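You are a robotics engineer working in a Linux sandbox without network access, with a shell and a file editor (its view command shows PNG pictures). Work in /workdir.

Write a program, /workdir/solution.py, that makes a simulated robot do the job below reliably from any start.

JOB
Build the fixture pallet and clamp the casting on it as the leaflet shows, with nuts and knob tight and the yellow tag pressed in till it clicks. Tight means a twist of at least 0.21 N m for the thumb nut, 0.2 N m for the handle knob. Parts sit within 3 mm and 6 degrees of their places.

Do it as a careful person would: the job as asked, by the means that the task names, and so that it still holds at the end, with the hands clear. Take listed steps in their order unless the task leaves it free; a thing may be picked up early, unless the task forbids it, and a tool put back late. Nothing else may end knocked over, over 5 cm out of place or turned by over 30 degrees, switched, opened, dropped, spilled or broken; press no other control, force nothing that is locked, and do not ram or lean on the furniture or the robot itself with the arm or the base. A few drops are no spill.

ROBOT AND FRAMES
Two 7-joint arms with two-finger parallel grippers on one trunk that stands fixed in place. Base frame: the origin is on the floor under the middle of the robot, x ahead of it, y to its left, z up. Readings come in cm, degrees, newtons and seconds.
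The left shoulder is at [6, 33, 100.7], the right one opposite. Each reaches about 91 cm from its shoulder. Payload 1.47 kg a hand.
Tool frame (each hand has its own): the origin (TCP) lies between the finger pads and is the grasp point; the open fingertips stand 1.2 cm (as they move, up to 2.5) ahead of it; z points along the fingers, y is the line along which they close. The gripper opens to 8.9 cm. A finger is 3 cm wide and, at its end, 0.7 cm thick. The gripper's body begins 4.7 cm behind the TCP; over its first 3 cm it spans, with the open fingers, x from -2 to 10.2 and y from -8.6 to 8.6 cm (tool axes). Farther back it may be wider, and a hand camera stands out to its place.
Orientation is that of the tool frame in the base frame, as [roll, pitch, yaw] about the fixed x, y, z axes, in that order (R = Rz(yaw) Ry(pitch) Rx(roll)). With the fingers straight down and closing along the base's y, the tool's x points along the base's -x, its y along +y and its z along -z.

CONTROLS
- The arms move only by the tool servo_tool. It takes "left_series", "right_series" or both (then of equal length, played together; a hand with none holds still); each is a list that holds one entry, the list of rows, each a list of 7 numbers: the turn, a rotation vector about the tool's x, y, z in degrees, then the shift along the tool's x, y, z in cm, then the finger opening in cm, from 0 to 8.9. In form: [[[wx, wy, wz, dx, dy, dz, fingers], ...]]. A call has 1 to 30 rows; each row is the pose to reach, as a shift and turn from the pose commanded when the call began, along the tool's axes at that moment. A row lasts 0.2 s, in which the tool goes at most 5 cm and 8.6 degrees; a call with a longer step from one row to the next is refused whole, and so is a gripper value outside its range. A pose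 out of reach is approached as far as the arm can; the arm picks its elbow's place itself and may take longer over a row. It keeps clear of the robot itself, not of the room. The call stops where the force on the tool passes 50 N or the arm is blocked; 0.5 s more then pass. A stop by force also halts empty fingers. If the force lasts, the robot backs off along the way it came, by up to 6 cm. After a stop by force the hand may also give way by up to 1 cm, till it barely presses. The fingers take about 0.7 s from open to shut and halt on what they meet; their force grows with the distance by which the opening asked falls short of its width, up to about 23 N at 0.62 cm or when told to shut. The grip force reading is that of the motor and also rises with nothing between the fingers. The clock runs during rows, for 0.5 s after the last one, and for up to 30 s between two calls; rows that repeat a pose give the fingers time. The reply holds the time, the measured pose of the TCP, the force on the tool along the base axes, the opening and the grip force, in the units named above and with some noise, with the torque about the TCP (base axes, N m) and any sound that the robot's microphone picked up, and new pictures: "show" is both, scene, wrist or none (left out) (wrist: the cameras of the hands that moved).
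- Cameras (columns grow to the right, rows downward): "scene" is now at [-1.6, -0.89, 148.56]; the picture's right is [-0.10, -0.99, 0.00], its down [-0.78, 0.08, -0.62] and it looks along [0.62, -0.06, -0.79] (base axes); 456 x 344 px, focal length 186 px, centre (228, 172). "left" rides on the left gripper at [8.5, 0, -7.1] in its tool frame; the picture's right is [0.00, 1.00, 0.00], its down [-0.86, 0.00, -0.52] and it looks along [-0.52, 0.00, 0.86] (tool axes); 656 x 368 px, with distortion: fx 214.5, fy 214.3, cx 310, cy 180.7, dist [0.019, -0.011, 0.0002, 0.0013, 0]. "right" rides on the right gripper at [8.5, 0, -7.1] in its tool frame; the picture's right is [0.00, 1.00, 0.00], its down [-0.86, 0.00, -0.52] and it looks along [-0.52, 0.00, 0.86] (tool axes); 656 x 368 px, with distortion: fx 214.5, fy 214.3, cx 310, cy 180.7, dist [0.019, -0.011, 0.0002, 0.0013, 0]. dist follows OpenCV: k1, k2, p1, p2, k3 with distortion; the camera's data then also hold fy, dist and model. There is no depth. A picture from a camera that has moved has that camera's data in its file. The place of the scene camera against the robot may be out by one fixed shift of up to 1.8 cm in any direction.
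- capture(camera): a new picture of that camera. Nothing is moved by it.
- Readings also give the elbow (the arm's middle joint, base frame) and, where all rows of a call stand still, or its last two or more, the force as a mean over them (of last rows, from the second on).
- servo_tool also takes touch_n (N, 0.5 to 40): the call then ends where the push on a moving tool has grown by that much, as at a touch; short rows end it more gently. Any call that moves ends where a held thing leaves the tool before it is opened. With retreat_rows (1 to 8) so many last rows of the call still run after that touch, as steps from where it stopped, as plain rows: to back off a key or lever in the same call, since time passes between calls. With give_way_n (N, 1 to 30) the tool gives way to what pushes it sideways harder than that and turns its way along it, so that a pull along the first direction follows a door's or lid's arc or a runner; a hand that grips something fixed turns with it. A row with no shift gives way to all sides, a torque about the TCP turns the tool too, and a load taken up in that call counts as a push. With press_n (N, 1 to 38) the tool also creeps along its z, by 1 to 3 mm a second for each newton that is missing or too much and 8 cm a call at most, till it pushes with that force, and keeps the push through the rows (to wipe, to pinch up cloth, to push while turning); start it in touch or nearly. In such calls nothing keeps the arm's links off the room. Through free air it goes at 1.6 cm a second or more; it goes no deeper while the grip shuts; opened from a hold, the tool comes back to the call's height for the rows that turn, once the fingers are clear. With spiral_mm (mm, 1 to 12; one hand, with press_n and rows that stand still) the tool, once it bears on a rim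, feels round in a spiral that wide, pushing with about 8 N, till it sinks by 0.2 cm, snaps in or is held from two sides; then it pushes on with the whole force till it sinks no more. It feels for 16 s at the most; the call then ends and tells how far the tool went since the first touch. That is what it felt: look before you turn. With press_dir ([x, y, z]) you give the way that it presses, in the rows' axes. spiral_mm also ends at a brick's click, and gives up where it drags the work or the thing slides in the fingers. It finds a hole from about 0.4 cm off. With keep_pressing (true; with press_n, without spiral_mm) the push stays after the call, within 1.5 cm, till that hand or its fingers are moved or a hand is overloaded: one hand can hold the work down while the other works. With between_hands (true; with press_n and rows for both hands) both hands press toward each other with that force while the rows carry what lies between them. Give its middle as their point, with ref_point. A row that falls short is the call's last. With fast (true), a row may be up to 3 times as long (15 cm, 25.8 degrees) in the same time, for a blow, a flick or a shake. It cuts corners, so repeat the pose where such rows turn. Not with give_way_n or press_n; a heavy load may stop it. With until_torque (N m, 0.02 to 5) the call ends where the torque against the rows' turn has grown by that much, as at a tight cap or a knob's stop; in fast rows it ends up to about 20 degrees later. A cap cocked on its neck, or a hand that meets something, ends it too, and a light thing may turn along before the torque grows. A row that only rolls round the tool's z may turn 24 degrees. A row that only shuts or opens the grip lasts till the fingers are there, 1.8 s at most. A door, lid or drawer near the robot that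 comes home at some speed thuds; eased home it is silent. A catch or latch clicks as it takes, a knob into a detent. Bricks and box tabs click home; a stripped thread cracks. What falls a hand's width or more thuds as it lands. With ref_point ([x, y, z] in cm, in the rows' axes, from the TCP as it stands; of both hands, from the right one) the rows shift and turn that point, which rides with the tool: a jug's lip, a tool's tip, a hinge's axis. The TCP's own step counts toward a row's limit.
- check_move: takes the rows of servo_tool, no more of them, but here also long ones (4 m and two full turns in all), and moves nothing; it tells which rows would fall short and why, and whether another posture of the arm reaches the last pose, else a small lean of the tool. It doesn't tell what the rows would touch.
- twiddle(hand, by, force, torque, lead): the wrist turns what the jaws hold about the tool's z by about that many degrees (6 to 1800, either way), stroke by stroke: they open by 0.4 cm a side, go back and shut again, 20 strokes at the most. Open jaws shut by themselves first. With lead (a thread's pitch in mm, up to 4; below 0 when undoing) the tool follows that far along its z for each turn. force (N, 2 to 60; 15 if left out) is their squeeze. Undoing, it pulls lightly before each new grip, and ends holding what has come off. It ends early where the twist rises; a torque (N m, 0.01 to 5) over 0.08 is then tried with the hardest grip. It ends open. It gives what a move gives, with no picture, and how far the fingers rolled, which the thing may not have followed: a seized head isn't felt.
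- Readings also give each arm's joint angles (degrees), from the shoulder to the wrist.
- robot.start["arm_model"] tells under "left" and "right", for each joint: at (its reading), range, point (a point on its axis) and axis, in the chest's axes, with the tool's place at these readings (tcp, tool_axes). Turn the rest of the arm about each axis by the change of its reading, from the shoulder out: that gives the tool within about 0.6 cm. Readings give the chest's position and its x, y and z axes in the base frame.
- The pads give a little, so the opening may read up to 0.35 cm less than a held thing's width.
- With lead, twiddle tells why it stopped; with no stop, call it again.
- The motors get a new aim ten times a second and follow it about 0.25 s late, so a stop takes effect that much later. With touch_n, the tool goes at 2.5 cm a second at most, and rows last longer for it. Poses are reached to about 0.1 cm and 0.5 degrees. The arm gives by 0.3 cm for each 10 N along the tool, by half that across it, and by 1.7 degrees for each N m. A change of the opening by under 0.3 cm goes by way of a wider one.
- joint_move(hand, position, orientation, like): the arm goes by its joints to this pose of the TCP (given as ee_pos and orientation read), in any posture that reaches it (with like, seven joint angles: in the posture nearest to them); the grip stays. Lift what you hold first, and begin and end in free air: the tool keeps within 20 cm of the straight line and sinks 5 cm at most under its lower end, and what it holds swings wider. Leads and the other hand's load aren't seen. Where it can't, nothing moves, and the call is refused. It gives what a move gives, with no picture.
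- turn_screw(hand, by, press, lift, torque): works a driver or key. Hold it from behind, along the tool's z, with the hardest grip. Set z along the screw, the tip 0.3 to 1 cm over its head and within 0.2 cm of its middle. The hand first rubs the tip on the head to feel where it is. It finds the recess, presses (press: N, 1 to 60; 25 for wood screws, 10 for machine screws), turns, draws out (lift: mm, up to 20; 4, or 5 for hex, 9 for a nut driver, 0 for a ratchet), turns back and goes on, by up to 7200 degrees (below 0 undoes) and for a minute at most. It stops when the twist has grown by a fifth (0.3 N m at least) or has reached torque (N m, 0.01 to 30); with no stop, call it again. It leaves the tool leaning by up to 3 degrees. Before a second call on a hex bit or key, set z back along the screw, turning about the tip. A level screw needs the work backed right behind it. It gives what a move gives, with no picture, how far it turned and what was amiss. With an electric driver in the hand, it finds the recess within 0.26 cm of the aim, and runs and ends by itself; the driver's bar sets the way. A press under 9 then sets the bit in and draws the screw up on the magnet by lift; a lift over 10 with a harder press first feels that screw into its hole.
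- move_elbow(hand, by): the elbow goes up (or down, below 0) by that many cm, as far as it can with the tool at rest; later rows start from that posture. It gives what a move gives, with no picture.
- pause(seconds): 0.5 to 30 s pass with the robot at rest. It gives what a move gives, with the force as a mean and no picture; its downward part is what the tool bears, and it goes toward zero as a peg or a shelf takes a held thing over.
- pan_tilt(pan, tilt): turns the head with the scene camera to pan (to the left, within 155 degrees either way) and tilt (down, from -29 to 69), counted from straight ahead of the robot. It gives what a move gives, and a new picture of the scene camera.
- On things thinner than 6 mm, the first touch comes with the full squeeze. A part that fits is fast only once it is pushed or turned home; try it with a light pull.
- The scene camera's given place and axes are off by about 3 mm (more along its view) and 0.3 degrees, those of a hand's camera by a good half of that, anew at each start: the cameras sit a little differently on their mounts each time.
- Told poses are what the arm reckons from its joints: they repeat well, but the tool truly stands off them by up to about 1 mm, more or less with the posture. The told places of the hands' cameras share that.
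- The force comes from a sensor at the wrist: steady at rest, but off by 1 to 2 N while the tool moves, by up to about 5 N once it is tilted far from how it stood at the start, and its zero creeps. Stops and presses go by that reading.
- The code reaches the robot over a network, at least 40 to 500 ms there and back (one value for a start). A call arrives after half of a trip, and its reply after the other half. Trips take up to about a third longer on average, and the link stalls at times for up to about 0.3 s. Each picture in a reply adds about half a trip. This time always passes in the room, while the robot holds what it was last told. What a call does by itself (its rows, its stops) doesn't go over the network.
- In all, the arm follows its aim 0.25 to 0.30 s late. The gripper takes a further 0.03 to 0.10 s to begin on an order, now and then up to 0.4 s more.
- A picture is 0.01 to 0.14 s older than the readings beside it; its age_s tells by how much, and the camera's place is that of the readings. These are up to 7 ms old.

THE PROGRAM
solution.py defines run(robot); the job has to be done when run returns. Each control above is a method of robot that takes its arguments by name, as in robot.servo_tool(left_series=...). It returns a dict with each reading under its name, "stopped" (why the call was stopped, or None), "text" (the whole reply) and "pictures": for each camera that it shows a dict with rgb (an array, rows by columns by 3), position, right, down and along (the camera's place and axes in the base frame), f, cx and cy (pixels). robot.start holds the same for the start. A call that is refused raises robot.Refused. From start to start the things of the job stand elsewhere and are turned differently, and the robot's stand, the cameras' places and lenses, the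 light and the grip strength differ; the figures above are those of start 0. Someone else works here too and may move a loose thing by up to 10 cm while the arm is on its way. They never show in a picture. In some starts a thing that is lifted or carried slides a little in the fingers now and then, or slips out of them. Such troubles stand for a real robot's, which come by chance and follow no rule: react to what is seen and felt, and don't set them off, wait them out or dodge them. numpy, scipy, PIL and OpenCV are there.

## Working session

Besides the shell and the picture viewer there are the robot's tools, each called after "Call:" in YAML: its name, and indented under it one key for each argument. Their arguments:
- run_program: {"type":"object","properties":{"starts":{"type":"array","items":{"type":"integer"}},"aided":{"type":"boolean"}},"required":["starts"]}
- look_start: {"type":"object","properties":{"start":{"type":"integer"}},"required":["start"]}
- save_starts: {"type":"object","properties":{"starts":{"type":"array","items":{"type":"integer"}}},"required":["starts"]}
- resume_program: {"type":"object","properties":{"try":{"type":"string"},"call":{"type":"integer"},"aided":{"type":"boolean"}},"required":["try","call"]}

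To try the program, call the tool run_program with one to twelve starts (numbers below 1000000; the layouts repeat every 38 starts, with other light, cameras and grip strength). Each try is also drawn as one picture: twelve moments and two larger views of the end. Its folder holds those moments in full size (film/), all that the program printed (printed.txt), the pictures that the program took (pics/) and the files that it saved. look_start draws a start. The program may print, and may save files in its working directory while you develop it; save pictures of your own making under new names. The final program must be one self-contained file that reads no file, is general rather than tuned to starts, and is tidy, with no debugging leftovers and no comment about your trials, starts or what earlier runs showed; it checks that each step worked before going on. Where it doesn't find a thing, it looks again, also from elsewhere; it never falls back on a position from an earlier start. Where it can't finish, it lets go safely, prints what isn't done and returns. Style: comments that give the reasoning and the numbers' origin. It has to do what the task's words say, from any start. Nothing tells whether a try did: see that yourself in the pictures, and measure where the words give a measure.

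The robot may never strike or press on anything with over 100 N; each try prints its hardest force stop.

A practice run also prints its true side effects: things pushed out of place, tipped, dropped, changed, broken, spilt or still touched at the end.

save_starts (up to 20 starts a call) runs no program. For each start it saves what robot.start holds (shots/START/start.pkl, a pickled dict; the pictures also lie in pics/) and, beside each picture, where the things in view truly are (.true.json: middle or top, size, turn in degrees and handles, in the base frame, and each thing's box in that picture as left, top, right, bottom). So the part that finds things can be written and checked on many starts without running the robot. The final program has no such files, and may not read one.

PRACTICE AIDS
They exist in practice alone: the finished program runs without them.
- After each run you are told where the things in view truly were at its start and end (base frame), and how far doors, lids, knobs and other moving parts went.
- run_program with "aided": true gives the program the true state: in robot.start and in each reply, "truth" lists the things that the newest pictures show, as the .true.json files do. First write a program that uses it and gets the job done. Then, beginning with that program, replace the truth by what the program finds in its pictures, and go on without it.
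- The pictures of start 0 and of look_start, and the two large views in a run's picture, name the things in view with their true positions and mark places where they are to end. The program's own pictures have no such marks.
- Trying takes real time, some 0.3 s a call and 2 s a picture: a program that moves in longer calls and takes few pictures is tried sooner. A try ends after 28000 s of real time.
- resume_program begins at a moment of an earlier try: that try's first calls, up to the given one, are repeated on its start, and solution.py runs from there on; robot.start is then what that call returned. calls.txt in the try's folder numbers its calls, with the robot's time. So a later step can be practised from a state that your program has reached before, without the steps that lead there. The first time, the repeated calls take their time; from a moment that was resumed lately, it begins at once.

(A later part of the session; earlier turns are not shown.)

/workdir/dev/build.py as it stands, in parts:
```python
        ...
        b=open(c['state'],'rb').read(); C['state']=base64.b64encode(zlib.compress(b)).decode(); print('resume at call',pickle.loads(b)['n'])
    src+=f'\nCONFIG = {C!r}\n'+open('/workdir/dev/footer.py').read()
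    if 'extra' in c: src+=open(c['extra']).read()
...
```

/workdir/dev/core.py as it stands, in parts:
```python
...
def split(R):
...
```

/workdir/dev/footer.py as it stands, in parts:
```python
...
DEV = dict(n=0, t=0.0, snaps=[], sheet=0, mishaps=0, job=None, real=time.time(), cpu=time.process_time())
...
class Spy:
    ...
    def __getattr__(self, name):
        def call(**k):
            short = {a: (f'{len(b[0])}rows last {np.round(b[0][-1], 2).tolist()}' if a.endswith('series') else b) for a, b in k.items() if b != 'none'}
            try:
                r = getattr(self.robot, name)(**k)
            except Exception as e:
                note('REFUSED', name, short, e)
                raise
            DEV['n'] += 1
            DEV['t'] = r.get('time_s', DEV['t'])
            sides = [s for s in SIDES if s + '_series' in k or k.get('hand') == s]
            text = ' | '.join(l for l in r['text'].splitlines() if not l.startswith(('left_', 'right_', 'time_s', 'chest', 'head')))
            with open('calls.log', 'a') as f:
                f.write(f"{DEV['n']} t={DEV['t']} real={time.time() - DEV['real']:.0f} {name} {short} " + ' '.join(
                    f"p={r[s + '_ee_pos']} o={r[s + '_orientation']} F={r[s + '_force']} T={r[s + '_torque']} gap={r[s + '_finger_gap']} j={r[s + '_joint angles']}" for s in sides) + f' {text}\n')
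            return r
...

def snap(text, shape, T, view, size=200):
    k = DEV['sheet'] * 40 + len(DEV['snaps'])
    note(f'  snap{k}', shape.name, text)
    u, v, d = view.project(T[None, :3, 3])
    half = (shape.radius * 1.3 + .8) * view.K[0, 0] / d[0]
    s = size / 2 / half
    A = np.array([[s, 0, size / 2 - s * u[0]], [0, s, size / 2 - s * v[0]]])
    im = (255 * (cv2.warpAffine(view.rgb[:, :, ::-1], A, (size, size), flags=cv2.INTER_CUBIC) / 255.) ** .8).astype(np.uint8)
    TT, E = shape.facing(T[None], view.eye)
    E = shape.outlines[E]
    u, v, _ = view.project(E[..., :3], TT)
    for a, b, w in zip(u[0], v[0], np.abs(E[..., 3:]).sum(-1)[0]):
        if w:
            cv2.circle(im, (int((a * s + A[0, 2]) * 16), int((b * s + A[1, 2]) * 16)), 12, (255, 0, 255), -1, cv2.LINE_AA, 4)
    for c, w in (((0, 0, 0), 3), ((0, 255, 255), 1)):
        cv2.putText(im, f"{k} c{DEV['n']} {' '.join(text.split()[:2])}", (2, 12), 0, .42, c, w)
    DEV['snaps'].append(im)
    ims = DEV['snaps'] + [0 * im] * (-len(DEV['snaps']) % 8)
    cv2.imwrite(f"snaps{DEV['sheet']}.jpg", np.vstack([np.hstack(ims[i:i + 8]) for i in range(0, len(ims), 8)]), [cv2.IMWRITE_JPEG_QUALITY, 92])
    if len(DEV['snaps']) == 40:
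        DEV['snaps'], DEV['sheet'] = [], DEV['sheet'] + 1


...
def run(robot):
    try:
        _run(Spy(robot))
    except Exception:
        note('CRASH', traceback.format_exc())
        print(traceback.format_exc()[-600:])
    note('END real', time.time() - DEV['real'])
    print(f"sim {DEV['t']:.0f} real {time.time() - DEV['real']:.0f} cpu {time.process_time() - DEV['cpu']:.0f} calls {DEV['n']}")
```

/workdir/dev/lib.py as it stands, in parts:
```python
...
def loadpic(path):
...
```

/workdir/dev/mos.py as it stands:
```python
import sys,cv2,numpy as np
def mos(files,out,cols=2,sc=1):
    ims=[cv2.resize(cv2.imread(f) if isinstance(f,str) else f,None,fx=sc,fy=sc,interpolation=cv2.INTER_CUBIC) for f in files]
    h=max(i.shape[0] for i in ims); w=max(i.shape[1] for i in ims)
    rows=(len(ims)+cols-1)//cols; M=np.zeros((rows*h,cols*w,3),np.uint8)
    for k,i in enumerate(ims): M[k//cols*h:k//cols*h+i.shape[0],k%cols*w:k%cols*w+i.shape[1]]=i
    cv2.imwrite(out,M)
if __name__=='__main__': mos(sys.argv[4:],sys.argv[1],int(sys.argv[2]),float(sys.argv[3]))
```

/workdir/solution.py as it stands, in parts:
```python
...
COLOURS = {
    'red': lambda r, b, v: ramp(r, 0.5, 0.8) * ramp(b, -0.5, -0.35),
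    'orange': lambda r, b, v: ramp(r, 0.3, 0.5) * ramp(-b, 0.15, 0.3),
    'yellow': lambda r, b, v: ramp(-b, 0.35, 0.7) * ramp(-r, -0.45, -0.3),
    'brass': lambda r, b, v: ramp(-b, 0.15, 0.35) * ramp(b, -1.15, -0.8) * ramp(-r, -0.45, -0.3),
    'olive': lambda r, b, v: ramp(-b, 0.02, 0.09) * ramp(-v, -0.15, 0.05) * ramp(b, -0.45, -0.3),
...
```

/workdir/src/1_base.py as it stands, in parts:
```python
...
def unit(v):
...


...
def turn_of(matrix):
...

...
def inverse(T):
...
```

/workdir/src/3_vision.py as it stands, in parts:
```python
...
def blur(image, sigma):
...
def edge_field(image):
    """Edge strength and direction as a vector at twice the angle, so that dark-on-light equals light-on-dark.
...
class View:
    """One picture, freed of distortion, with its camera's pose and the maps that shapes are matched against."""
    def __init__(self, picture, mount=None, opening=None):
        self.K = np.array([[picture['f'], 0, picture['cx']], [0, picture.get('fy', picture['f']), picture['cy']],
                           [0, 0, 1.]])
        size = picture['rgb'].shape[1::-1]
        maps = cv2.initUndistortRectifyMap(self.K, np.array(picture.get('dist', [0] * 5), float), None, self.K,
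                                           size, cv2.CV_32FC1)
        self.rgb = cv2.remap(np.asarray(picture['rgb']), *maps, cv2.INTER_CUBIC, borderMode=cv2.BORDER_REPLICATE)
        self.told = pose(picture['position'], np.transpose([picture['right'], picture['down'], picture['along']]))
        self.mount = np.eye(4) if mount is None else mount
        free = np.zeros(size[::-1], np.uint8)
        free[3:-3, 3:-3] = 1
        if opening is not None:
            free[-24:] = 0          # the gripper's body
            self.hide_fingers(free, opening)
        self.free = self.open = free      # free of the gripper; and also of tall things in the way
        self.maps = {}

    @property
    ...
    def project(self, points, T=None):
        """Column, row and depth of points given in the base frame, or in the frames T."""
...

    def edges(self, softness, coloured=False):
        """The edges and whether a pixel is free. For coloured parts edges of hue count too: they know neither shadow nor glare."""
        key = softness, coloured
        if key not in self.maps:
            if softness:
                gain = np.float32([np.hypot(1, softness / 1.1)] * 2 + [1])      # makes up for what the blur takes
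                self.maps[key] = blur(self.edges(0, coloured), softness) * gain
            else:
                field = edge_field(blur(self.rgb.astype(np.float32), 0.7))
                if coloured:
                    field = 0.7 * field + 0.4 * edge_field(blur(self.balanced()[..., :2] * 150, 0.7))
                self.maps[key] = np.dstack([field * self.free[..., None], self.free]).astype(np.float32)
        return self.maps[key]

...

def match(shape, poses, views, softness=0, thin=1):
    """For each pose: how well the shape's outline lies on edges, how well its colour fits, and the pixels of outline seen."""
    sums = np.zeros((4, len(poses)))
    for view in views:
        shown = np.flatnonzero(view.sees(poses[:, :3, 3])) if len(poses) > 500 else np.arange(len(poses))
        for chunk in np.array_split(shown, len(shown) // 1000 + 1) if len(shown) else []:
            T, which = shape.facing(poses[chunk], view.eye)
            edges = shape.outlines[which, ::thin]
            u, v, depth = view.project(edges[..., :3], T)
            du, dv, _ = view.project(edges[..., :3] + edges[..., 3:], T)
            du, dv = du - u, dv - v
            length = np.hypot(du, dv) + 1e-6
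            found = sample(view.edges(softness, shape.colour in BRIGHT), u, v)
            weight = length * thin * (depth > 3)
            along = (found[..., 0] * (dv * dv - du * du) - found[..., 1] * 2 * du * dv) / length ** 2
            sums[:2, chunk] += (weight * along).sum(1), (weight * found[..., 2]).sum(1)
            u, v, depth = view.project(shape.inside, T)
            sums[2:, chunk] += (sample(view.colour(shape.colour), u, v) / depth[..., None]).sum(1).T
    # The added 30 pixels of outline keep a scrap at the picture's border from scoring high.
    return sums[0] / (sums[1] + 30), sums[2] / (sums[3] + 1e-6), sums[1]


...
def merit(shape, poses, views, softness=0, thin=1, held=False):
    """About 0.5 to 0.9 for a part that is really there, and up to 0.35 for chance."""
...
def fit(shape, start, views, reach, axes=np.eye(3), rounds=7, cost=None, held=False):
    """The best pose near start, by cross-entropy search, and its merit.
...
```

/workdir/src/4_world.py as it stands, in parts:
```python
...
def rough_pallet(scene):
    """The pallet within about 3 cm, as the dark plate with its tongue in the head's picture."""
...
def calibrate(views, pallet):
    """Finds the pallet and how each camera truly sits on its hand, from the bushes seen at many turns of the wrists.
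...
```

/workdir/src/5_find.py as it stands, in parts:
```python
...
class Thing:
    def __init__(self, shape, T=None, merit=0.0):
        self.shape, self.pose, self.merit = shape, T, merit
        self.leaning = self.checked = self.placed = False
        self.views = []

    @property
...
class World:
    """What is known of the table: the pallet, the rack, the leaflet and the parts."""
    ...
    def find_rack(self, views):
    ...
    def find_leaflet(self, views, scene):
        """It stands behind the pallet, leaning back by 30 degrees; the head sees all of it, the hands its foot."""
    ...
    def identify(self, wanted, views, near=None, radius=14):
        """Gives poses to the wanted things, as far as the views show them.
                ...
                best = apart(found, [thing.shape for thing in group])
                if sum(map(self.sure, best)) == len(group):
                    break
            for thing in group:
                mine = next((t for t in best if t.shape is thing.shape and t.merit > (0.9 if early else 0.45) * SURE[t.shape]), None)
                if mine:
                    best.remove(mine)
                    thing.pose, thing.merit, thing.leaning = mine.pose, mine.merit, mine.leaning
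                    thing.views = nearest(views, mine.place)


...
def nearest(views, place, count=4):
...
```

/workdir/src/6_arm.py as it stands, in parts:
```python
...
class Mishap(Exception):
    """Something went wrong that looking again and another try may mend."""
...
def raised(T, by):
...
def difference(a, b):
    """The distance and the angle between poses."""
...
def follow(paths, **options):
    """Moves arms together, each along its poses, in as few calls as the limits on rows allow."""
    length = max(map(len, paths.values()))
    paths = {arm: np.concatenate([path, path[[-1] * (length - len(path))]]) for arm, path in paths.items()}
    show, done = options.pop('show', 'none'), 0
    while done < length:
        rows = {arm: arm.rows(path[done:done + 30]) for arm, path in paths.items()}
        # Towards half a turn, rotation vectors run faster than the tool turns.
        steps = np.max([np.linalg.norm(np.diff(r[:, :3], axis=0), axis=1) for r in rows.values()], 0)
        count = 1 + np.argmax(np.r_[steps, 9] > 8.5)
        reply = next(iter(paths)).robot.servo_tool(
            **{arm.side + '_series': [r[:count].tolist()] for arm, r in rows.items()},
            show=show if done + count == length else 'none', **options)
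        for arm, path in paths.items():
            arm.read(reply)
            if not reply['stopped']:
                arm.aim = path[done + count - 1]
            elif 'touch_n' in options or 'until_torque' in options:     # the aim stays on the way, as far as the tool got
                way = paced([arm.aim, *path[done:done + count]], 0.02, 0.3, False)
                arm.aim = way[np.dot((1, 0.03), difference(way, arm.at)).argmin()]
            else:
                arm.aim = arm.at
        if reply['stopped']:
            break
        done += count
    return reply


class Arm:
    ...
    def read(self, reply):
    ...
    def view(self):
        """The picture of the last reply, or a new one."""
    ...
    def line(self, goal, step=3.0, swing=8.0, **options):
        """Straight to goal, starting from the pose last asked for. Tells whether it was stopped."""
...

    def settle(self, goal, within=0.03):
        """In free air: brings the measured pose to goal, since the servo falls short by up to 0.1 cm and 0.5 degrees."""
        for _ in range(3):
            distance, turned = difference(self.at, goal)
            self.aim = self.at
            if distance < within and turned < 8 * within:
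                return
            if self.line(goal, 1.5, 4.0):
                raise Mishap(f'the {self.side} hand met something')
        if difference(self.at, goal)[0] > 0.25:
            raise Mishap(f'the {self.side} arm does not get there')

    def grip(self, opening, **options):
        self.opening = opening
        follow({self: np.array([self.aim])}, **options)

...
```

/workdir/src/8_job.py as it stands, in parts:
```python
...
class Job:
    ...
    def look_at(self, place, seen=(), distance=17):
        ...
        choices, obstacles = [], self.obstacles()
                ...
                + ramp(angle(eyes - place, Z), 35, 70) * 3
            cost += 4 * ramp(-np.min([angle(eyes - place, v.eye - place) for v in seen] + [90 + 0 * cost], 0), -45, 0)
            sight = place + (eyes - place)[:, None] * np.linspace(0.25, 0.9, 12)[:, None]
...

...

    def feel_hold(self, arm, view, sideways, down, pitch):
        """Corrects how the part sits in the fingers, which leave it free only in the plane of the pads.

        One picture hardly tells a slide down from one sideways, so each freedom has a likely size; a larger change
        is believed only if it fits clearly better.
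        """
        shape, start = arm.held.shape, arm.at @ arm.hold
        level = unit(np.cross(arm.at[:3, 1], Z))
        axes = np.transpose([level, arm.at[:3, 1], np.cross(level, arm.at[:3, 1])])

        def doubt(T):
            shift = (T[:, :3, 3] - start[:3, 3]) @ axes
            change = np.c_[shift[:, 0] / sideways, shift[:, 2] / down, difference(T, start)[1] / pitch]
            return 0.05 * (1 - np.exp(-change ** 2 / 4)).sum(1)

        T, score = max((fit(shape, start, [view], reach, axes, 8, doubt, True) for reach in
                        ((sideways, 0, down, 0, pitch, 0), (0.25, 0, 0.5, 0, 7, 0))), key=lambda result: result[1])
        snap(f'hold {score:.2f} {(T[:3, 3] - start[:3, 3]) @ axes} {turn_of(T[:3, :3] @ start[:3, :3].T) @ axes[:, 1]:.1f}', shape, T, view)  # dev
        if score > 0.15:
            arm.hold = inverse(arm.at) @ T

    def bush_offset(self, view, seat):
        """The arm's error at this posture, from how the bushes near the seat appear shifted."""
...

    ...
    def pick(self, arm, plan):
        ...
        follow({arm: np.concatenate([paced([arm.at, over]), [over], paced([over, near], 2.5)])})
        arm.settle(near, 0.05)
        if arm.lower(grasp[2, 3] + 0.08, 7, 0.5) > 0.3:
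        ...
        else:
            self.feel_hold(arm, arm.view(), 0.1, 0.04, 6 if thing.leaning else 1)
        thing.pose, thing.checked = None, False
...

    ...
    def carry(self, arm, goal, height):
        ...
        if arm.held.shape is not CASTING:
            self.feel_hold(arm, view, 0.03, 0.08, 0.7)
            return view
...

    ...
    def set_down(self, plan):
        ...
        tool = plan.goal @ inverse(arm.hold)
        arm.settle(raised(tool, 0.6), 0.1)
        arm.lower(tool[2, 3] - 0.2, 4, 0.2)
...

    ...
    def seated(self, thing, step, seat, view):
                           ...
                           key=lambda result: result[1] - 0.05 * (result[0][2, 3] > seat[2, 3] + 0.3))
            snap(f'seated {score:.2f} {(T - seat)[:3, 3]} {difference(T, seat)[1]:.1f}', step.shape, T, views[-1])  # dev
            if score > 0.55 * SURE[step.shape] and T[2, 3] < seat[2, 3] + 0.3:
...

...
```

```bash
cd /workdir && nproc; python -c "
import threadpoolctl; print(threadpoolctl.threadpool_info())" 2>&1 | tail -1; python -c "
import numpy, cv2, os; print(numpy.__version__, cv2.__version__, cv2.getNumThreads(), os.cpu_count()); numpy.show_config()" | grep -iE "name|version|[0-9] [0-9]" | head; env | grep -i thread; cat > dev/t15.py <<'EOF'
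from lib import *
if len(sys.argv)>1: cv2.setNumThreads(1)
run='/workdir/runs/012_start12'
views={s:[View(loadpic(f),opening=8.9) for f in sorted(glob.glob(f'{run}/pics/*_{s}.png'))[-9:]] for s in ('left','right')}
scene=View(loadpic(sorted(glob.glob(f'{run}/pics/*_scene.png'))[-1]))
def lap(n,t=[time.time(),time.process_time()]):
    print(n,round(time.time()-t[0],1),round(time.process_time()-t[1],1)); t[:]=time.time(),time.process_time()
P,err,n=calibrate(views,rough_pallet(scene)); lap('cal')
V=views['left']+views['right']; W=World(P); W.find_rack(V); lap('rack'); W.find_leaflet(V,scene); lap('leaf'); W.identify(W.things,V); lap('ident')
import resource; print(resource.getrusage(0).ru_maxrss/1e3,'MB')
EOF
cd dev; ls ../runs/012_start12/pics | head -50 | tr '\n' ' '; OPENBLAS_NUM_THREADS=1 python t15.py 1; echo default; timeout 300 python t15.py
```

```text
2
ModuleNotFoundError: No module named 'threadpoolctl'
2.3.5 4.12.0 2 2
      "name": "gcc",
      "version": "14.2.1",
      "name": "cython",
      "version": "3.2.1",
      "name": "gcc",
      "version": "14.2.1",
      "name": "scipy-openblas",
      "version": "0.3.30",
      "name": "scipy-openblas",
000_left.json 000_left.png 000_right.json 000_right.png 000_scene.json 000_scene.png 003_scene.json 003_scene.png 004_left.json 004_left.png 004_right.json 004_right.png 005_left.json 005_left.png 005_right.json 005_right.png 006_left.json 006_left.png 006_right.json 006_right.png 008_left.json 008_left.png 008_right.json 008_right.png 009_left.json 009_left.png 009_right.json 009_right.png 011_left.json 011_left.png 011_right.json 011_right.png 013_left.json 013_left.png 013_right.json 013_right.png 014_left.json 014_left.png 014_right.json 014_right.png 016_left.json 016_left.png 016_right.json 016_right.png cal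 1.2 1.2
rack 1.5 1.5
leaf 0.5 0.5
ident 12.5 12.5
1353.504 MB
default
cal 1.2 1.2
rack 1.5 1.5
leaf 0.5 0.5
ident 9.9 9.9
1358.036 MB
numpy/__config__.py:155: UserWarning: Install `pyyaml` for better output
  warnings.warn("Install `pyyaml` for better output", stacklevel=1)
```

```bash
free -m; cat /sys/fs/cgroup/memory.max /sys/fs/cgroup/memory.events /sys/fs/cgroup/cpu.max 2>&1; cd /workdir/dev; for i in 1 2 3 4; do (timeout 400 python t15.py | tr '\n' ' '; echo) & done; wait
```

```text
               total        used        free      shared  buff/cache   available
Mem:            3984         393        3499          13         310        3591
Swap:              0           0           0
cat: /sys/fs/cgroup/memory.max: No such file or directory
cat: /sys/fs/cgroup/memory.events: No such file or directory
cat: /sys/fs/cgroup/cpu.max: No such file or directory

cal 2.9 1.3 rack 3.3 1.7 leaf 1.3 0.6 ident 362.1 74.6 1314.672 MB 
cal 2.3 1.5 rack 3.1 1.5 leaf 1.0 0.5 ident 363.7 72.7 1309.024 MB 
cal 3.3 1.5 rack 3.3 1.7 leaf 1.4 0.7 ident 363.0 73.9 1302.704 MB 
```

```bash
cd /workdir && grep -n "\.views\|forget\|\.maps" src/* | grep -v 3_vision; python - <<'EOF'
p='/workdir/src/3_vision.py'; s=open(p).read()
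a=s.index("    def edges(self, softness"); b=s.index("def match(")
s=s[:a]+'''    # Each map takes up to 3 MB, so only about as many are kept as one search of the table's 18 pictures needs.

    @functools.lru_cache(60)
    def edges(self, softness, coloured):
        """The edges and whether a pixel is free. For coloured parts edges of hue count too: they know neither shadow nor glare."""
        if softness:
            gain = np.float32([np.hypot(1, softness / 1.1)] * 2 + [1])      # makes up for what the blur takes
            return blur(self.edges(0, coloured), softness) * gain
        field = edge_field(blur(self.rgb.astype(np.float32), 0.7))
        if coloured:
            field = 0.7 * field + 0.4 * edge_field(blur(self.balanced()[..., :2] * 150, 0.7))
        return np.dstack([field * self.free[..., None], self.free]).astype(np.float32)

    @functools.lru_cache(20)
    def balanced(self):
        """Log red/green, log blue/green and log brightness, each against the grey of the surroundings."""
        r, g, b = cv2.split(np.log(blur(self.rgb.astype(np.float32), 0.7) + 8))
        planes = np.dstack([r - g, b - g, np.maximum(r, np.maximum(g, b))])
        some = planes[::4, ::4][self.free[::4, ::4] > 0]
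        grey = some[(np.abs(some[:, 0] - some[:, 1]) < 0.4) & (some[:, 2] > 4.5)]
        return planes - (np.median(grey, 0) if len(grey) > 200 else np.float32([0, 0, 5.1]))

    @functools.lru_cache(20)
    def colour(self, name):
        """How well each pixel fits a colour, 0 to 1, paired with whether it is free of the gripper."""
        return np.dstack([COLOURS[name](*cv2.split(self.balanced())) * self.free, self.free]).astype(np.float32)

    @functools.lru_cache(20)
    def redness(self):
        return np.dstack([blur(self.balanced()[..., 0], 1.0), self.free]).astype(np.float32)

    @functools.cached_property
    def busy(self):
        """The density of edges round each pixel."""
        return blur(np.linalg.norm(self.edges(1.5, False)[..., :2], axis=2) ** 2, 6)

    def around(self, name):
        """The share of a colour and the density of edges round each pixel, and whether it is free."""
        return np.dstack([blur(self.colour(name)[..., 0], 3), self.busy, self.free]).astype(np.float32)


'''+s[b:]
s=s.replace("        self.maps = {}\n","")
open(p,'w').write(s)
p='/workdir/src/5_find.py'; s=open(p).read()
s=s.replace("        self.views = []\n","").replace("                    thing.views = nearest(views, mine.place)\n","")
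open(p,'w').write(s)
p='/workdir/src/8_job.py'; s=open(p).read()
s=s.replace("[90 + 0 * cost], 0)","[np.full(len(eyes), 90)], 0)")
open(p,'w').write(s)
EOF
cd dev; python t15.py; cut -c1-220 ../runs/012_start23/notes.txt | sed -n 1,60p
```

```text
src/5_find.py:39:        self.views = []
src/5_find.py:295:                    thing.views = nearest(views, mine.place)
cal 1.4 1.4
rack 1.5 1.5
leaf 0.6 0.6
ident 11.9 11.9
445.212 MB
[12 39s cpu78] survey [53.03  5.95 77.19] -0.02 {'left': array([ 0.03, -0.  ,  0.01]), 'right': array([-0.03,  0.  , -0.09])} 16 rack (array([ 49.01, -23.56,  74.79]), np.float64(-0.023214060262050324)) leaflet [82.08  7
    <rest post [ 43.38 -44.27  77.3 ] z[0. 0. 1.] yaw 0 m0.85>
    <rest post [ 70.29 -16.01  77.3 ] z[0. 0. 1.] yaw 0 m0.61>
    <rest post [ 67.93 -26.25  74.95] z[ 0.99 -0.14  0.  ] yaw -8 m0.59>
    <rest post [ 76.62 -23.59  74.95] z[0.94 0.34 0.  ] yaw 20 m0.57>
    <thumb nut [ 40.42 -20.76  76.4 ] z[0. 0. 1.] yaw 0 m0.87>
    <thumb nut [ 69.41 -34.02  74.8 ] z[0. 0. 1.] yaw 0 m0.83>
    <thumb nut [ 30.82 -21.74  74.8 ] z[0. 0. 1.] yaw 0 m0.75>
    <clamp sleeve [ 61.02 -27.05  80.05] z[0. 0. 1.] yaw 0 m0.94>
    <clamp finger [ 67.25 -18.24  74.5 ] z[0. 0. 1.] yaw -103 m0.78>
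    <clamp washer [ 37.53 -34.02  76.65] z[0. 0. 1.] yaw 0 m0.92>
    <clamp sleeve [ 61.02 -34.04  80.05] z[0. 0. 1.] yaw 0 m0.86>
    <clamp finger [36.57 -8.45 75.49] z[-0.    0.43  0.9 ] yaw -94 m0.68 lean>
    <clamp washer [ 37.51 -27.02  76.65] z[0. 0. 1.] yaw 0 m0.88>
    <tag [55.17 -6.14 74.85] z[0. 0. 1.] yaw 0 m0.83>
    <datum ball [68.83 -2.63 76.7 ] z[0. 0. 1.] yaw 0 m0.70>
    <centre pillar [ 63.83 -39.61  76.3 ] z[0. 0. 1.] yaw 0 m0.82>
    <locating spigot [38.44 28.08 75.45] z[0. 0. 1.] yaw 0 m0.92>
    <handle block [36.21 42.28 75.1 ] z[0. 0. 1.] yaw 94 m0.80>
    <handle knob [39.8  53.09 75.55] z[0. 0. 1.] yaw 0 m0.54>
    <casting [59.31 44.39 75.7 ] z[0. 0. 1.] yaw 29 m1.00>
[12 39s cpu78] === step 0 rest post real 510
[12 39s cpu80] plan <rest post [ 43.38 -44.27  77.3 ] z[0. 0. 1.] yaw 0 m0.85> right cost 0.6 final True lean 15->15 w 2.1 hold [-0.21  0.    2.17] goal [60.43  9.95 79.39]
[14 46s cpu80]   snap0 rest post look 0.63 was 0.85 [ 0.01 -0.03  0.  ]
[14 46s cpu80] plan <rest post [ 43.39 -44.3   77.3 ] z[0. 0. 1.] yaw 0 m0.85> right cost 0.3 final True lean 15->15 w 2.1 hold [-0.21  0.    2.17] goal [60.43  9.95 79.39]
[18 55s cpu80] gripped 2.06 [-0.02 -0.02  0.02]
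[18 55s cpu80]   snap1 rest post hold 0.59 [-0.15  0.    0.13] -0.7
[20 63s cpu80]   snap2 rest post hold 0.45 [-0.11  0.    0.01] -0.2
[20 63s cpu80]   bush 4 [ 0.01 -0.02  0.  ] 0.21
[24 69s cpu81]   insert peck [0. 0.] left 0.19 of 1.10 [0.04 0.08] [-0.3 -0.6  2.5]
[27 76s cpu81]   snap3 rest post seated 0.81 [0.12 0.03 0.26] 0.0
[27 76s cpu81] fitted rest post 0.19 0.26
[27 76s cpu81] === step 1 rest post real 559
[27 76s cpu81] plan <rest post [ 70.29 -16.01  77.3 ] z[0. 0. 1.] yaw 0 m0.61> right cost 0.5 final True lean 15->15 w 2.1 hold [-0.21  0.    2.17] goal [60.42  1.95 79.39]
[28 80s cpu81]   snap4 rest post look 0.71 was 0.61 [0.04 0.05 0.  ]
[28 80s cpu82] plan <rest post [ 70.33 -15.96  77.3 ] z[0. 0. 1.] yaw 0 m0.61> right cost 0.4 final True lean 15->15 w 2.1 hold [-0.21  0.    2.17] goal [60.42  1.95 79.39]
[34 90s cpu82] gripped 2.06 [-0.01 -0.08 -0.01]
[34 90s cpu82]   snap5 rest post hold 0.45 [-0.02 -0.    0.  ] -0.1
[36 97s cpu82]   snap6 rest post hold 0.66 [-0.05 -0.    0.07] -1.3
[36 97s cpu82]   bush 4 [-0.   -0.02  0.  ] 0.42
[40 104s cpu82]   insert peck [0. 0.] left 0.16 of 1.10 [ 0.07 -0.  ] [-2.1 -1.5  2.7]
[43 109s cpu82]   snap7 rest post seated 0.72 [ 0.11 -0.04  0.29] 0.0
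[43 109s cpu82] fitted rest post 0.16 0.29
[43 109s cpu82] === step 2 rest post real 599
[43 109s cpu84] plan <rest post [ 67.93 -26.25  74.95] z[ 0.99 -0.14  0.  ] yaw -8 m0.59> right cost 5.4 final False lean 0->0 w 2.1 hold [-0.8  0.   2. ] goal [ 57.66 -17.19  76.65]
[44 114s cpu84]   snap8 rest post look 0.55 was 0.59 [0.2  0.52 0.82]
[44 114s cpu84] MISHAP a place is out of sight
[48 120s cpu86] plan <rest post [ 67.93 -26.25  74.95] z[ 0.99 -0.14  0.  ] yaw -8 m0.59> right cost 5.2 final False lean 0->0 w 2.1 hold [-0.8  0.   2. ] goal [ 57.66 -17.19  76.65]
[49 123s cpu86]   snap9 rest post look 0.49 was 0.59 [0.16 0.49 0.82]
[49 123s cpu86] MISHAP a place is out of sight
[53 129s cpu88] plan <rest post [ 67.93 -26.25  74.95] z[ 0.99 -0.14  0.  ] yaw -8 m0.59> right cost 5.2 final False lean 0->0 w 2.1 hold [-0.8  0.   2. ] goal [ 57.66 -17.19  76.65]
[54 132s cpu88]   snap10 rest post look 0.62 was 0.59 [-0.07  0.55  0.  ]
[54 132s cpu88] MISHAP a place is out of sight
[58 138s cpu90] plan <rest post [ 67.93 -26.25  74.95] z[ 0.99 -0.14  0.  ] yaw -8 m0.59> right cost 5.2 final False lean 0->0 w 2.1 hold [-0.8  0.   2. ] goal [ 57.66 -17.19  76.65]
[59 142s cpu91]   snap11 rest post look 0.50 was 0.59 [0.19 0.47 0.82]
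[59 142s cpu91] MISHAP a place is out of sight
[59 142s cpu91] CRASH Traceback (most recent call last):
  File "solution.py", line 1831, in run
    job.fit_part(left[0])
    ~~~~~~~~~~~~^^^^^^^^^
```

View /workdir/runs/012_start8/snaps0.jpg

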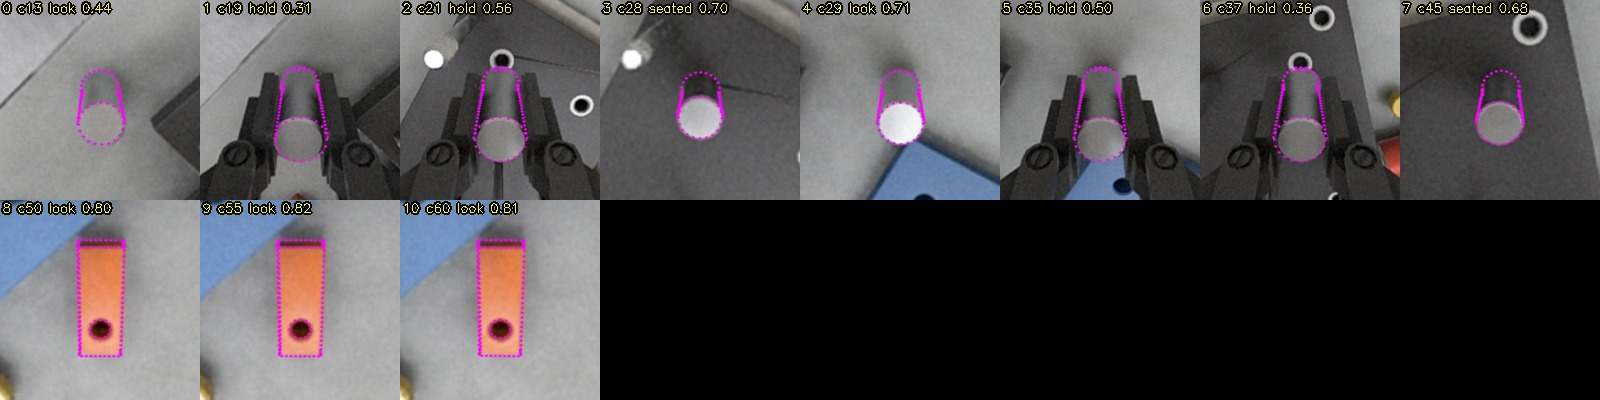

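```bash
cd /workdir; sed -n 12,45p runs/012_start8/calls.log | cut -c1-400 | sed 's/_series//; s/servo_tool //'
```

```text
12 t=45.1 real=518 {'left': '11rows last [-0.64, -24.99, 1.64, -13.43, -12.1, -22.83, 8.9]'} p=[36.0, 46.04, 108.07] o=[-180.0, 0.1, 0.1] F=[0.1, 0.2, -0.1] T=[-0.02, 0.03, 0.0] gap=8.87 j=[5.5, -32.1, -21.2, 125.4, -11.1, 85.0, -11.6] left joints allow a turn about the tool's z of: [230.0, -280.0]
13 t=48.3 real=522 {'right': '10rows last [2.47, 14.86, -18.79, 9.96, -15.81, 9.49, 8.9]', 'show': 'wrist'} p=[37.05, -4.83, 86.33] o=[179.8, -15.1, 135.2] F=[0.2, 0.4, 0.5] T=[-0.06, 0.02, 0.01] gap=8.87 j=[49.2, 1.0, -13.3, 134.5, 20.4, 48.6, -113.4] right joints allow a turn about the tool's z of: [280.0, -60.0]
14 t=51.3 real=526 {'right': '5rows last [0.15, -0.1, 0.19, -0.5, 0.0, 1.99, 3.5]'} p=[37.07, -4.73, 84.31] o=[180.0, -14.9, 135.1] F=[0.1, 0.4, 0.4] T=[-0.06, 0.0, 0.01] gap=3.53 j=[49.1, 3.7, -12.8, 135.2, 22.0, 45.8, -114.8] right joints allow a turn about the tool's z of: [290.0, -60.0]
15 t=52.8 real=527 {'right': '1rows last [-0.03, 0.1, 0.1, -0.03, -0.08, 0.03, 3.5]'} p=[37.08, -4.84, 84.22] o=[180.0, -14.9, 135.1] F=[0.2, 0.3, 0.4] T=[-0.04, 0.02, 0.01] gap=3.53 j=[49.0, 3.6, -12.9, 135.4, 22.0, 45.6, -115.0] right joints allow a turn about the tool's z of: [290.0, -60.0]
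16 t=54.2 real=528 {'right': '1rows last [-0.03, 0.1, 0.1, 0.08, -0.0, -0.04, 3.5]'} p=[36.98, -4.73, 84.35] o=[180.0, -14.9, 135.1] F=[0.2, 0.7, 0.4] T=[-0.09, 0.01, 0.02] gap=3.53 j=[49.1, 3.5, -12.8, 135.4, 21.9, 45.7, -114.7] right joints allow a turn about the tool's z of: [290.0, -60.0]
17 t=56.0 real=530 {'right': '1rows last [-0.03, 0.1, 0.1, -0.1, -0.01, 0.05, 3.5]'} p=[37.08, -4.83, 84.23] o=[-179.6, -15.3, 134.4] F=[0.0, 0.6, 0.3] T=[-0.1, 0.0, 0.02] gap=3.53 j=[48.9, 3.9, -12.9, 135.1, 22.4, 46.1, -114.8] right joints allow a turn about the tool's z of: [290.0, -60.0]
18 t=59.1 real=533 {'right': '10rows last [-0.0, -0.0, 0.0, -1.26, 0.0, 4.71, 3.5]', 'touch_n': 7} p=[37.03, -4.87, 79.34] o=[-179.6, -15.3, 134.5] F=[0.1, 0.6, 0.2] T=[-0.08, 0.01, 0.0] gap=3.53 j=[53.4, 10.9, -16.5, 136.1, 29.2, 39.6, -121.1] right joints allow a turn about the tool's z of: [320.0, -50.0]
19 t=60.7 real=536 {'right': '1rows last [-0.0, 0.0, -0.0, -0.0, -0.0, 0.0, 0.0]', 'show': 'wrist'} p=[37.05, -4.84, 79.39] o=[-179.7, -15.3, 134.5] F=[0.6, 0.9, 0.2] T=[-0.05, 0.01, 0.0] gap=2.08 j=[53.4, 10.8, -16.5, 136.2, 29.2, 39.6, -121.1] right joints allow a turn about the tool's z of: [320.0, -50.0]
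20 t=63.0 real=539 {'right': '3rows last [-0.0, 0.0, -0.0, 0.39, -0.0, -1.45, 0.0]'} p=[37.09, -4.82, 80.92] o=[-179.6, -15.2, 134.5] F=[0.1, 0.6, -1.5] T=[-0.08, 0.01, 0.0] gap=2.08 j=[53.5, 8.6, -16.9, 135.9, 26.9, 41.6, -119.0] right joints allow a turn about the tool's z of: [300.0, -50.0]
21 t=69.2 real=550 {'right': '25rows last [-28.47, 0.98, 100.66, -10.99, 26.59, -8.43, 0.0]', 'show': 'wrist'} p=[64.94, 4.79, 85.99] o=[-179.8, -16.4, 30.3] F=[0.1, -0.1, -1.8] T=[0.02, 0.0, 0.0] gap=2.08 j=[53.4, 43.6, -28.0, 82.2, 26.2, 43.6, -12.1] right joints allow a turn about the tool's z of: [200.0, -200.0]
22 t=71.5 real=553 {'right': '4rows last [-0.28, -0.16, 0.29, -0.9, 0.09, 3.09, 0.0]'} p=[64.99, 4.7, 82.88] o=[-179.8, -16.4, 29.8] F=[0.1, -0.1, -1.7] T=[0.03, 0.02, 0.01] gap=2.08 j=[52.7, 46.1, -26.5, 83.2, 27.2, 40.0, -12.4] right joints allow a turn about the tool's z of: [200.0, -200.0]
23 t=72.9 real=555 {'right': '1rows last [-0.14, -0.16, -0.19, -0.02, -0.02, 0.11, 0.0]'} p=[64.97, 4.74, 82.71] o=[179.7, -16.1, 29.9] F=[0.0, -0.1, -1.6] T=[0.02, 0.01, 0.01] gap=2.08 j=[52.9, 46.5, -26.8, 82.8, 26.8, 40.4, -12.0] right joints allow a turn about the tool's z of: [200.0, -200.0]
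24 t=74.3 real=557 {'right': '1rows last [0.33, 0.14, -0.1, 0.03, 0.03, -0.05, 0.0]'} p=[65.01, 4.7, 82.86] o=[-179.9, -16.4, 30.3] F=[0.1, -0.4, -1.6] T=[0.05, 0.02, 0.02] gap=2.08 j=[52.5, 46.1, -26.4, 83.1, 27.2, 40.0, -13.0] right joints allow a turn about the tool's z of: [200.0, -200.0]
25 t=77.0 real=561 {'right': '6rows last [0.0, 0.0, -0.0, -0.43, 0.0, 1.47, 0.0]', 'touch_n': 5} p=[65.01, 4.75, 81.49] o=[-179.7, -16.5, 30.3] F=[0.3, 1.1, 1.6] T=[0.06, 0.05, 0.02] gap=2.08 j=[51.9, 47.3, -25.4, 83.3, 27.7, 38.5, -13.4] right joints allow a turn about the tool's z of: [200.0, -200.0]
26 t=79.5 real=565 {'right': '1rows last [-0.0, 0.0, 0.0, 0.0, -0.0, 0.0, 2.88]'} p=[65.0, 4.74, 81.47] o=[-179.7, -16.5, 30.3] F=[0.0, -0.2, 0.0] T=[0.01, 0.01, 0.02] gap=2.91 j=[51.9, 47.2, -25.4, 83.4, 27.8, 38.4, -13.5] right joints allow a turn about the tool's z of: [200.0, -200.0]
27 t=82.2 real=568 {'right': '6rows last [-0.0, 0.0, -0.0, 3.22, -0.0, -11.04, 2.88]'} p=[65.06, 4.66, 92.83] o=[180.0, -16.3, 30.1] F=[0.1, -0.1, 0.0] T=[0.02, 0.02, 0.0] gap=2.91 j=[52.8, 39.1, -28.6, 77.7, 21.7, 51.7, -8.9] right joints allow a turn about the tool's z of: [200.0, -180.0]
28 t=84.0 real=570 {'right': '1rows last [0.0, -0.0, -0.0, 0.0, 0.0, 0.0, 8.9]', 'show': 'wrist'} p=[65.05, 4.66, 92.78] o=[180.0, -16.3, 30.1] F=[0.0, 0.0, 0.1] T=[0.0, 0.01, 0.0] gap=8.87 j=[52.8, 39.2, -28.5, 77.7, 21.8, 51.7, -9.0] right joints allow a turn about the tool's z of: [200.0, -180.0]
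29 t=87.9 real=575 {'right': '9rows last [-0.03, -1.3, 0.1, -5.11, 18.6, 5.17, 8.9]', 'show': 'wrist'} p=[71.36, -13.09, 86.34] o=[-179.9, -15.2, 29.9] F=[-0.2, 0.0, -0.1] T=[0.01, -0.04, -0.02] gap=8.87 j=[36.0, 40.4, -26.3, 85.4, 28.6, 45.4, -30.5] right joints allow a turn about the tool's z of: [220.0, -180.0]
30 t=90.8 real=577 {'right': '5rows last [-0.07, -0.2, -0.1, -0.6, 0.12, 1.98, 3.5]'} p=[71.34, -13.28, 84.3] o=[-179.9, -14.6, 30.2] F=[-0.1, 0.0, -0.2] T=[0.02, -0.04, 0.0] gap=3.47 j=[35.2, 42.1, -25.2, 85.6, 29.1, 43.9, -31.5] right joints allow a turn about the tool's z of: [220.0, -190.0]
31 t=92.2 real=578 {'right': '1rows last [-0.15, 0.4, 0.19, 0.05, -0.04, 0.04, 3.5]'} p=[71.33, -13.16, 84.32] o=[179.8, -15.1, 29.8] F=[-0.4, -0.2, 0.0] T=[0.03, -0.07, 0.0] gap=3.47 j=[35.6, 41.9, -25.4, 86.2, 29.2, 42.9, -31.0] right joints allow a turn about the tool's z of: [220.0, -190.0]
32 t=93.6 real=579 {'right': '1rows last [0.25, -0.1, -0.19, -0.01, 0.07, 0.04, 3.5]'} p=[71.43, -13.25, 84.21] o=[179.8, -15.1, 29.8] F=[0.0, 0.1, 0.1] T=[0.0, 0.01, -0.01] gap=3.47 j=[35.4, 42.1, -25.3, 86.0, 29.2, 42.9, -31.1] right joints allow a turn about the tool's z of: [220.0, -190.0]
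33 t=95.3 real=581 {'right': '1rows last [0.25, -0.1, -0.19, -0.02, -0.06, -0.08, 3.5]'} p=[71.33, -13.21, 84.3] o=[-179.5, -14.9, 30.1] F=[-0.1, -0.5, 0.1] T=[0.06, 0.0, 0.01] gap=3.47 j=[34.9, 42.0, -24.9, 85.7, 29.5, 43.7, -31.7] right joints allow a turn about the tool's z of: [220.0, -180.0]
34 t=98.5 real=584 {'right': '10rows last [-0.0, -0.0, 0.0, -1.26, 0.0, 4.71, 3.5]', 'touch_n': 7} p=[71.38, -13.13, 79.44] o=[-179.5, -14.9, 30.1] F=[0.0, -0.1, 0.2] T=[0.02, 0.01, 0.0] gap=3.47 j=[34.4, 46.7, -23.6, 86.2, 32.9, 39.1, -34.2] right joints allow a turn about the tool's z of: [220.0, -190.0]
35 t=100.3 real=586 {'right': '1rows last [-0.0, -0.0, 0.0, -0.0, 0.0, 0.0, 0.0]', 'show': 'wrist'} p=[71.38, -13.14, 79.48] o=[-179.5, -14.9, 30.1] F=[0.0, -0.1, 0.0] T=[0.01, -0.01, 0.01] gap=2.08 j=[34.4, 46.7, -23.6, 86.2, 32.9, 39.1, -34.2] right joints allow a turn about the tool's z of: [220.0, -190.0]
36 t=102.5 real=589 {'right': '3rows last [-0.0, -0.0, 0.0, 0.39, 0.0, -1.45, 0.0]'} p=[71.32, -13.18, 80.95] o=[-179.5, -14.9, 30.1] F=[-0.1, 0.1, -1.7] T=[-0.01, -0.01, -0.02] gap=2.08 j=[34.8, 45.2, -24.2, 86.3, 32.0, 40.5, -33.6] right joints allow a turn about the tool's z of: [220.0, -190.0]
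37 t=106.9 real=596 {'right': '16rows last [-12.25, 0.63, 43.54, 0.98, -12.08, -4.97, 0.0]', 'show': 'wrist'} p=[64.98, -2.99, 86.07] o=[179.8, -15.5, -14.7] F=[-0.1, -0.5, -1.7] T=[0.08, -0.02, 0.02] gap=2.08 j=[62.2, 44.0, -42.6, 88.0, 23.1, 47.3, 31.8] right joints allow a turn about the tool's z of: [160.0, -240.0]
38 t=109.3 real=599 {'right': '4rows last [0.12, -0.01, 0.29, -1.11, -0.03, 3.12, 0.0]'} p=[64.76, -2.9, 82.68] o=[179.9, -15.5, -15.2] F=[0.0, -0.4, -1.8] T=[0.06, -0.01, 0.03] gap=2.08 j=[61.5, 46.5, -40.8, 89.5, 24.4, 43.5, 32.1] right joints allow a turn about the tool's z of: [160.0, -240.0]
39 t=110.7 real=600 {'right': '1rows last [0.15, -0.01, -0.19, 0.03, 0.01, -0.09, 0.0]'} p=[64.75, -2.89, 82.79] o=[179.9, -15.5, -15.2] F=[-0.2, -0.4, -1.7] T=[0.05, -0.04, 0.01] gap=2.08 j=[61.6, 46.4, -40.8, 89.5, 24.4, 43.6, 32.1] right joints allow a turn about the tool's z of: [160.0, -240.0]
40 t=112.1 real=602 {'right': '1rows last [0.15, -0.01, -0.19, 0.01, 0.02, 0.02, 0.0]'} p=[64.77, -2.91, 82.86] o=[-179.6, -15.4, -14.8] F=[0.0, -0.6, -1.9] T=[0.08, 0.0, 0.02] gap=2.08 j=[61.2, 45.9, -40.4, 89.9, 24.7, 43.1, 31.2] right joints allow a turn about the tool's z of: [160.0, -240.0]
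41 t=114.6 real=605 {'right': '6rows last [0.0, 0.0, -0.0, -0.41, 0.0, 1.47, 0.0]', 'touch_n': 5} p=[64.89, -2.93, 81.57] o=[-179.5, -15.6, -14.9] F=[0.8, -0.4, 2.5] T=[0.05, -0.07, 0.03] gap=2.08 j=[60.6, 47.1, -39.5, 90.0, 25.2, 41.6, 31.1] right joints allow a turn about the tool's z of: [160.0, -240.0]
42 t=116.4 real=607 {'right': '1rows last [0.0, 0.0, -0.0, 0.0, 0.0, -0.0, 0.0]', 'touch_n': 12} p=[64.89, -2.93, 81.57] o=[-179.5, -15.6, -14.9] F=[1.0, -0.6, 2.7] T=[0.09, -0.04, 0.03] gap=2.08 j=[60.6, 47.1, -39.5, 90.0, 25.2, 41.6, 31.1] right joints allow a turn about the tool's z of: [160.0, -240.0]
43 t=119.7 real=611 {'right': '1rows last [0.0, 0.0, -0.0, 0.0, 0.0, -0.0, 2.88]'} p=[64.89, -2.94, 81.54] o=[-179.6, -15.4, -14.8] F=[0.0, -0.7, -0.5] T=[0.1, -0.03, 0.03] gap=2.91 j=[60.5, 47.2, -39.4, 89.8, 25.2, 41.8, 31.1] right joints allow a turn about the tool's z of: [160.0, -240.0]
44 t=121.8 real=613 {'right': '4rows last [0.0, 0.0, -0.0, 1.71, 0.0, -6.18, 2.88]'} p=[64.76, -2.95, 87.78] o=[-179.6, -15.4, -14.8] F=[0.1, -0.6, -0.1] T=[0.07, 0.01, 0.02] gap=2.91 j=[62.0, 41.7, -42.2, 88.2, 21.5, 48.4, 32.4] right joints allow a turn about the tool's z of: [160.0, -230.0]
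45 t=123.9 real=616 {'right': '1rows last [0.0, 0.0, -0.0, 0.0, -0.0, 0.0, 8.9]', 'show': 'wrist'} p=[64.75, -2.97, 87.75] o=[-179.6, -15.4, -14.8] F=[0.0, -0.6, -0.2] T=[0.09, 0.0, 0.02] gap=8.87 j=[62.0, 41.7, -42.2, 88.3, 21.5, 48.4, 32.4] right joints allow a turn about the tool's z of: [160.0, -230.0]
```

```bash
cd /workdir && python - <<'EOF'
p='/workdir/src/6_arm.py'; s=open(p).read()
a=s.index("    def settle(self"); b=s.index("    def grip(self")
s=s[:a]+'''    def settle(self, goal):
        """In free air: brings the measured pose to goal. The servo scatters by 0.06 cm, so finer tries gain nothing."""
        for within in (0.05, 0.14, 0.2):
            distance, turned = difference(self.at, goal)
            self.aim = self.at
            if distance < within and turned < 7 * within:
                return
            if self.line(goal, 1.5, 4.0):
                raise Mishap(f'the {self.side} hand met something')
        if difference(self.at, goal)[0] > 0.25:
            raise Mishap(f'the {self.side} arm does not get there')

'''+s[b:]
open(p,'w').write(s)
p='/workdir/src/8_job.py'; s=open(p).read()
s=s.replace("arm.settle(near, 0.05)","arm.settle(near)").replace("arm.settle(raised(tool, 0.6), 0.1)","arm.settle(raised(tool, 0.6))")
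a=s.index("    def feel_hold("); b=s.index("    def bush_offset(")
s=s[:a]+'''    def feel_hold(self, arm, view, sideways, down, pitch):
        """Corrects how the part sits in the fingers, which leave it free only in the plane of the pads.

        One picture hardly tells a slide down from one sideways. So first only the likely freedoms are fitted, and
        any other change is believed only if it fits clearly better.
        """
        shape, start = arm.held.shape, arm.at @ arm.hold
        level = unit(np.cross(arm.at[:3, 1], Z))
        axes = np.transpose([level, arm.at[:3, 1], np.cross(level, arm.at[:3, 1])])
        best, to_beat = start, max(merit(shape, start[None], [view], held=True)[0], 0.15)
        scores = [to_beat]  # dev
        for reach, gain in (((sideways, 0, down, 0, pitch, 0), 0.04), ((0.25, 0, 0.5, 0, 7, 0), 0.15)):
            T, score = fit(shape, start, [view], reach, axes, 8, held=True)
            scores += [score, (T[:3, 3] - start[:3, 3]) @ axes, round(turn_of(T[:3, :3] @ start[:3, :3].T) @ axes[:, 1], 1)]  # dev
            if score > to_beat + gain:
                best, to_beat = T, score
        snap(f'hold {to_beat:.2f} {(best[:3, 3] - start[:3, 3]) @ axes} ' + ' '.join(str(np.round(x, 2)) for x in scores), shape, best, view, start)  # dev
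        arm.hold = inverse(arm.at) @ best

'''+s[b:]
s=s.replace("self.feel_hold(arm, arm.view(), 0.1, 0.04, 6 if thing.leaning else 1)","self.feel_hold(arm, arm.view(), 0.1, 0.1 * thing.leaning, 6 * thing.leaning)")
s=s.replace("self.feel_hold(arm, view, 0.03, 0.08, 0.7)","self.feel_hold(arm, view, 0, 0.15, 0)")
s=s.replace("{difference(T, seat)[1]:.1f}', step.shape, T, views[-1])","{difference(T, seat)[1]:.1f}', step.shape, T, views[-1], seat)")
open(p,'w').write(s)
p='/workdir/dev/footer.py'; s=open(p).read()
s=s.replace("def snap(text, shape, T, view, size=200):","def snap(text, shape, T, view, prior=None, size=200):")
s=s.replace("    u, v, d = view.project(T[None, :3, 3])\n","""    pickle.dump(dict(k=k, text=text, shape=shape.name, T=T, prior=prior, told=view.told, mount=view.mount, free=cv2.imencode('.png', view.open)[1], call=DEV['n']), open('snaps.pkl', 'ab'))
    u, v, d = view.project(T[None, :3, 3])
""")
s=s.replace("if not l.startswith(('left_', 'right_', 'time_s', 'chest', 'head')))","if not l.startswith(('left_', 'right_', 'time_s', 'chest', 'head')) and 'joints allow' not in l)")
s=s.replace("print(traceback.format_exc()[-600:])","print(traceback.format_exc()[-100:])")
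open(p,'w').write(s)
EOF
python dev/build.py mishaps=5
```

```text
1941 lines
```

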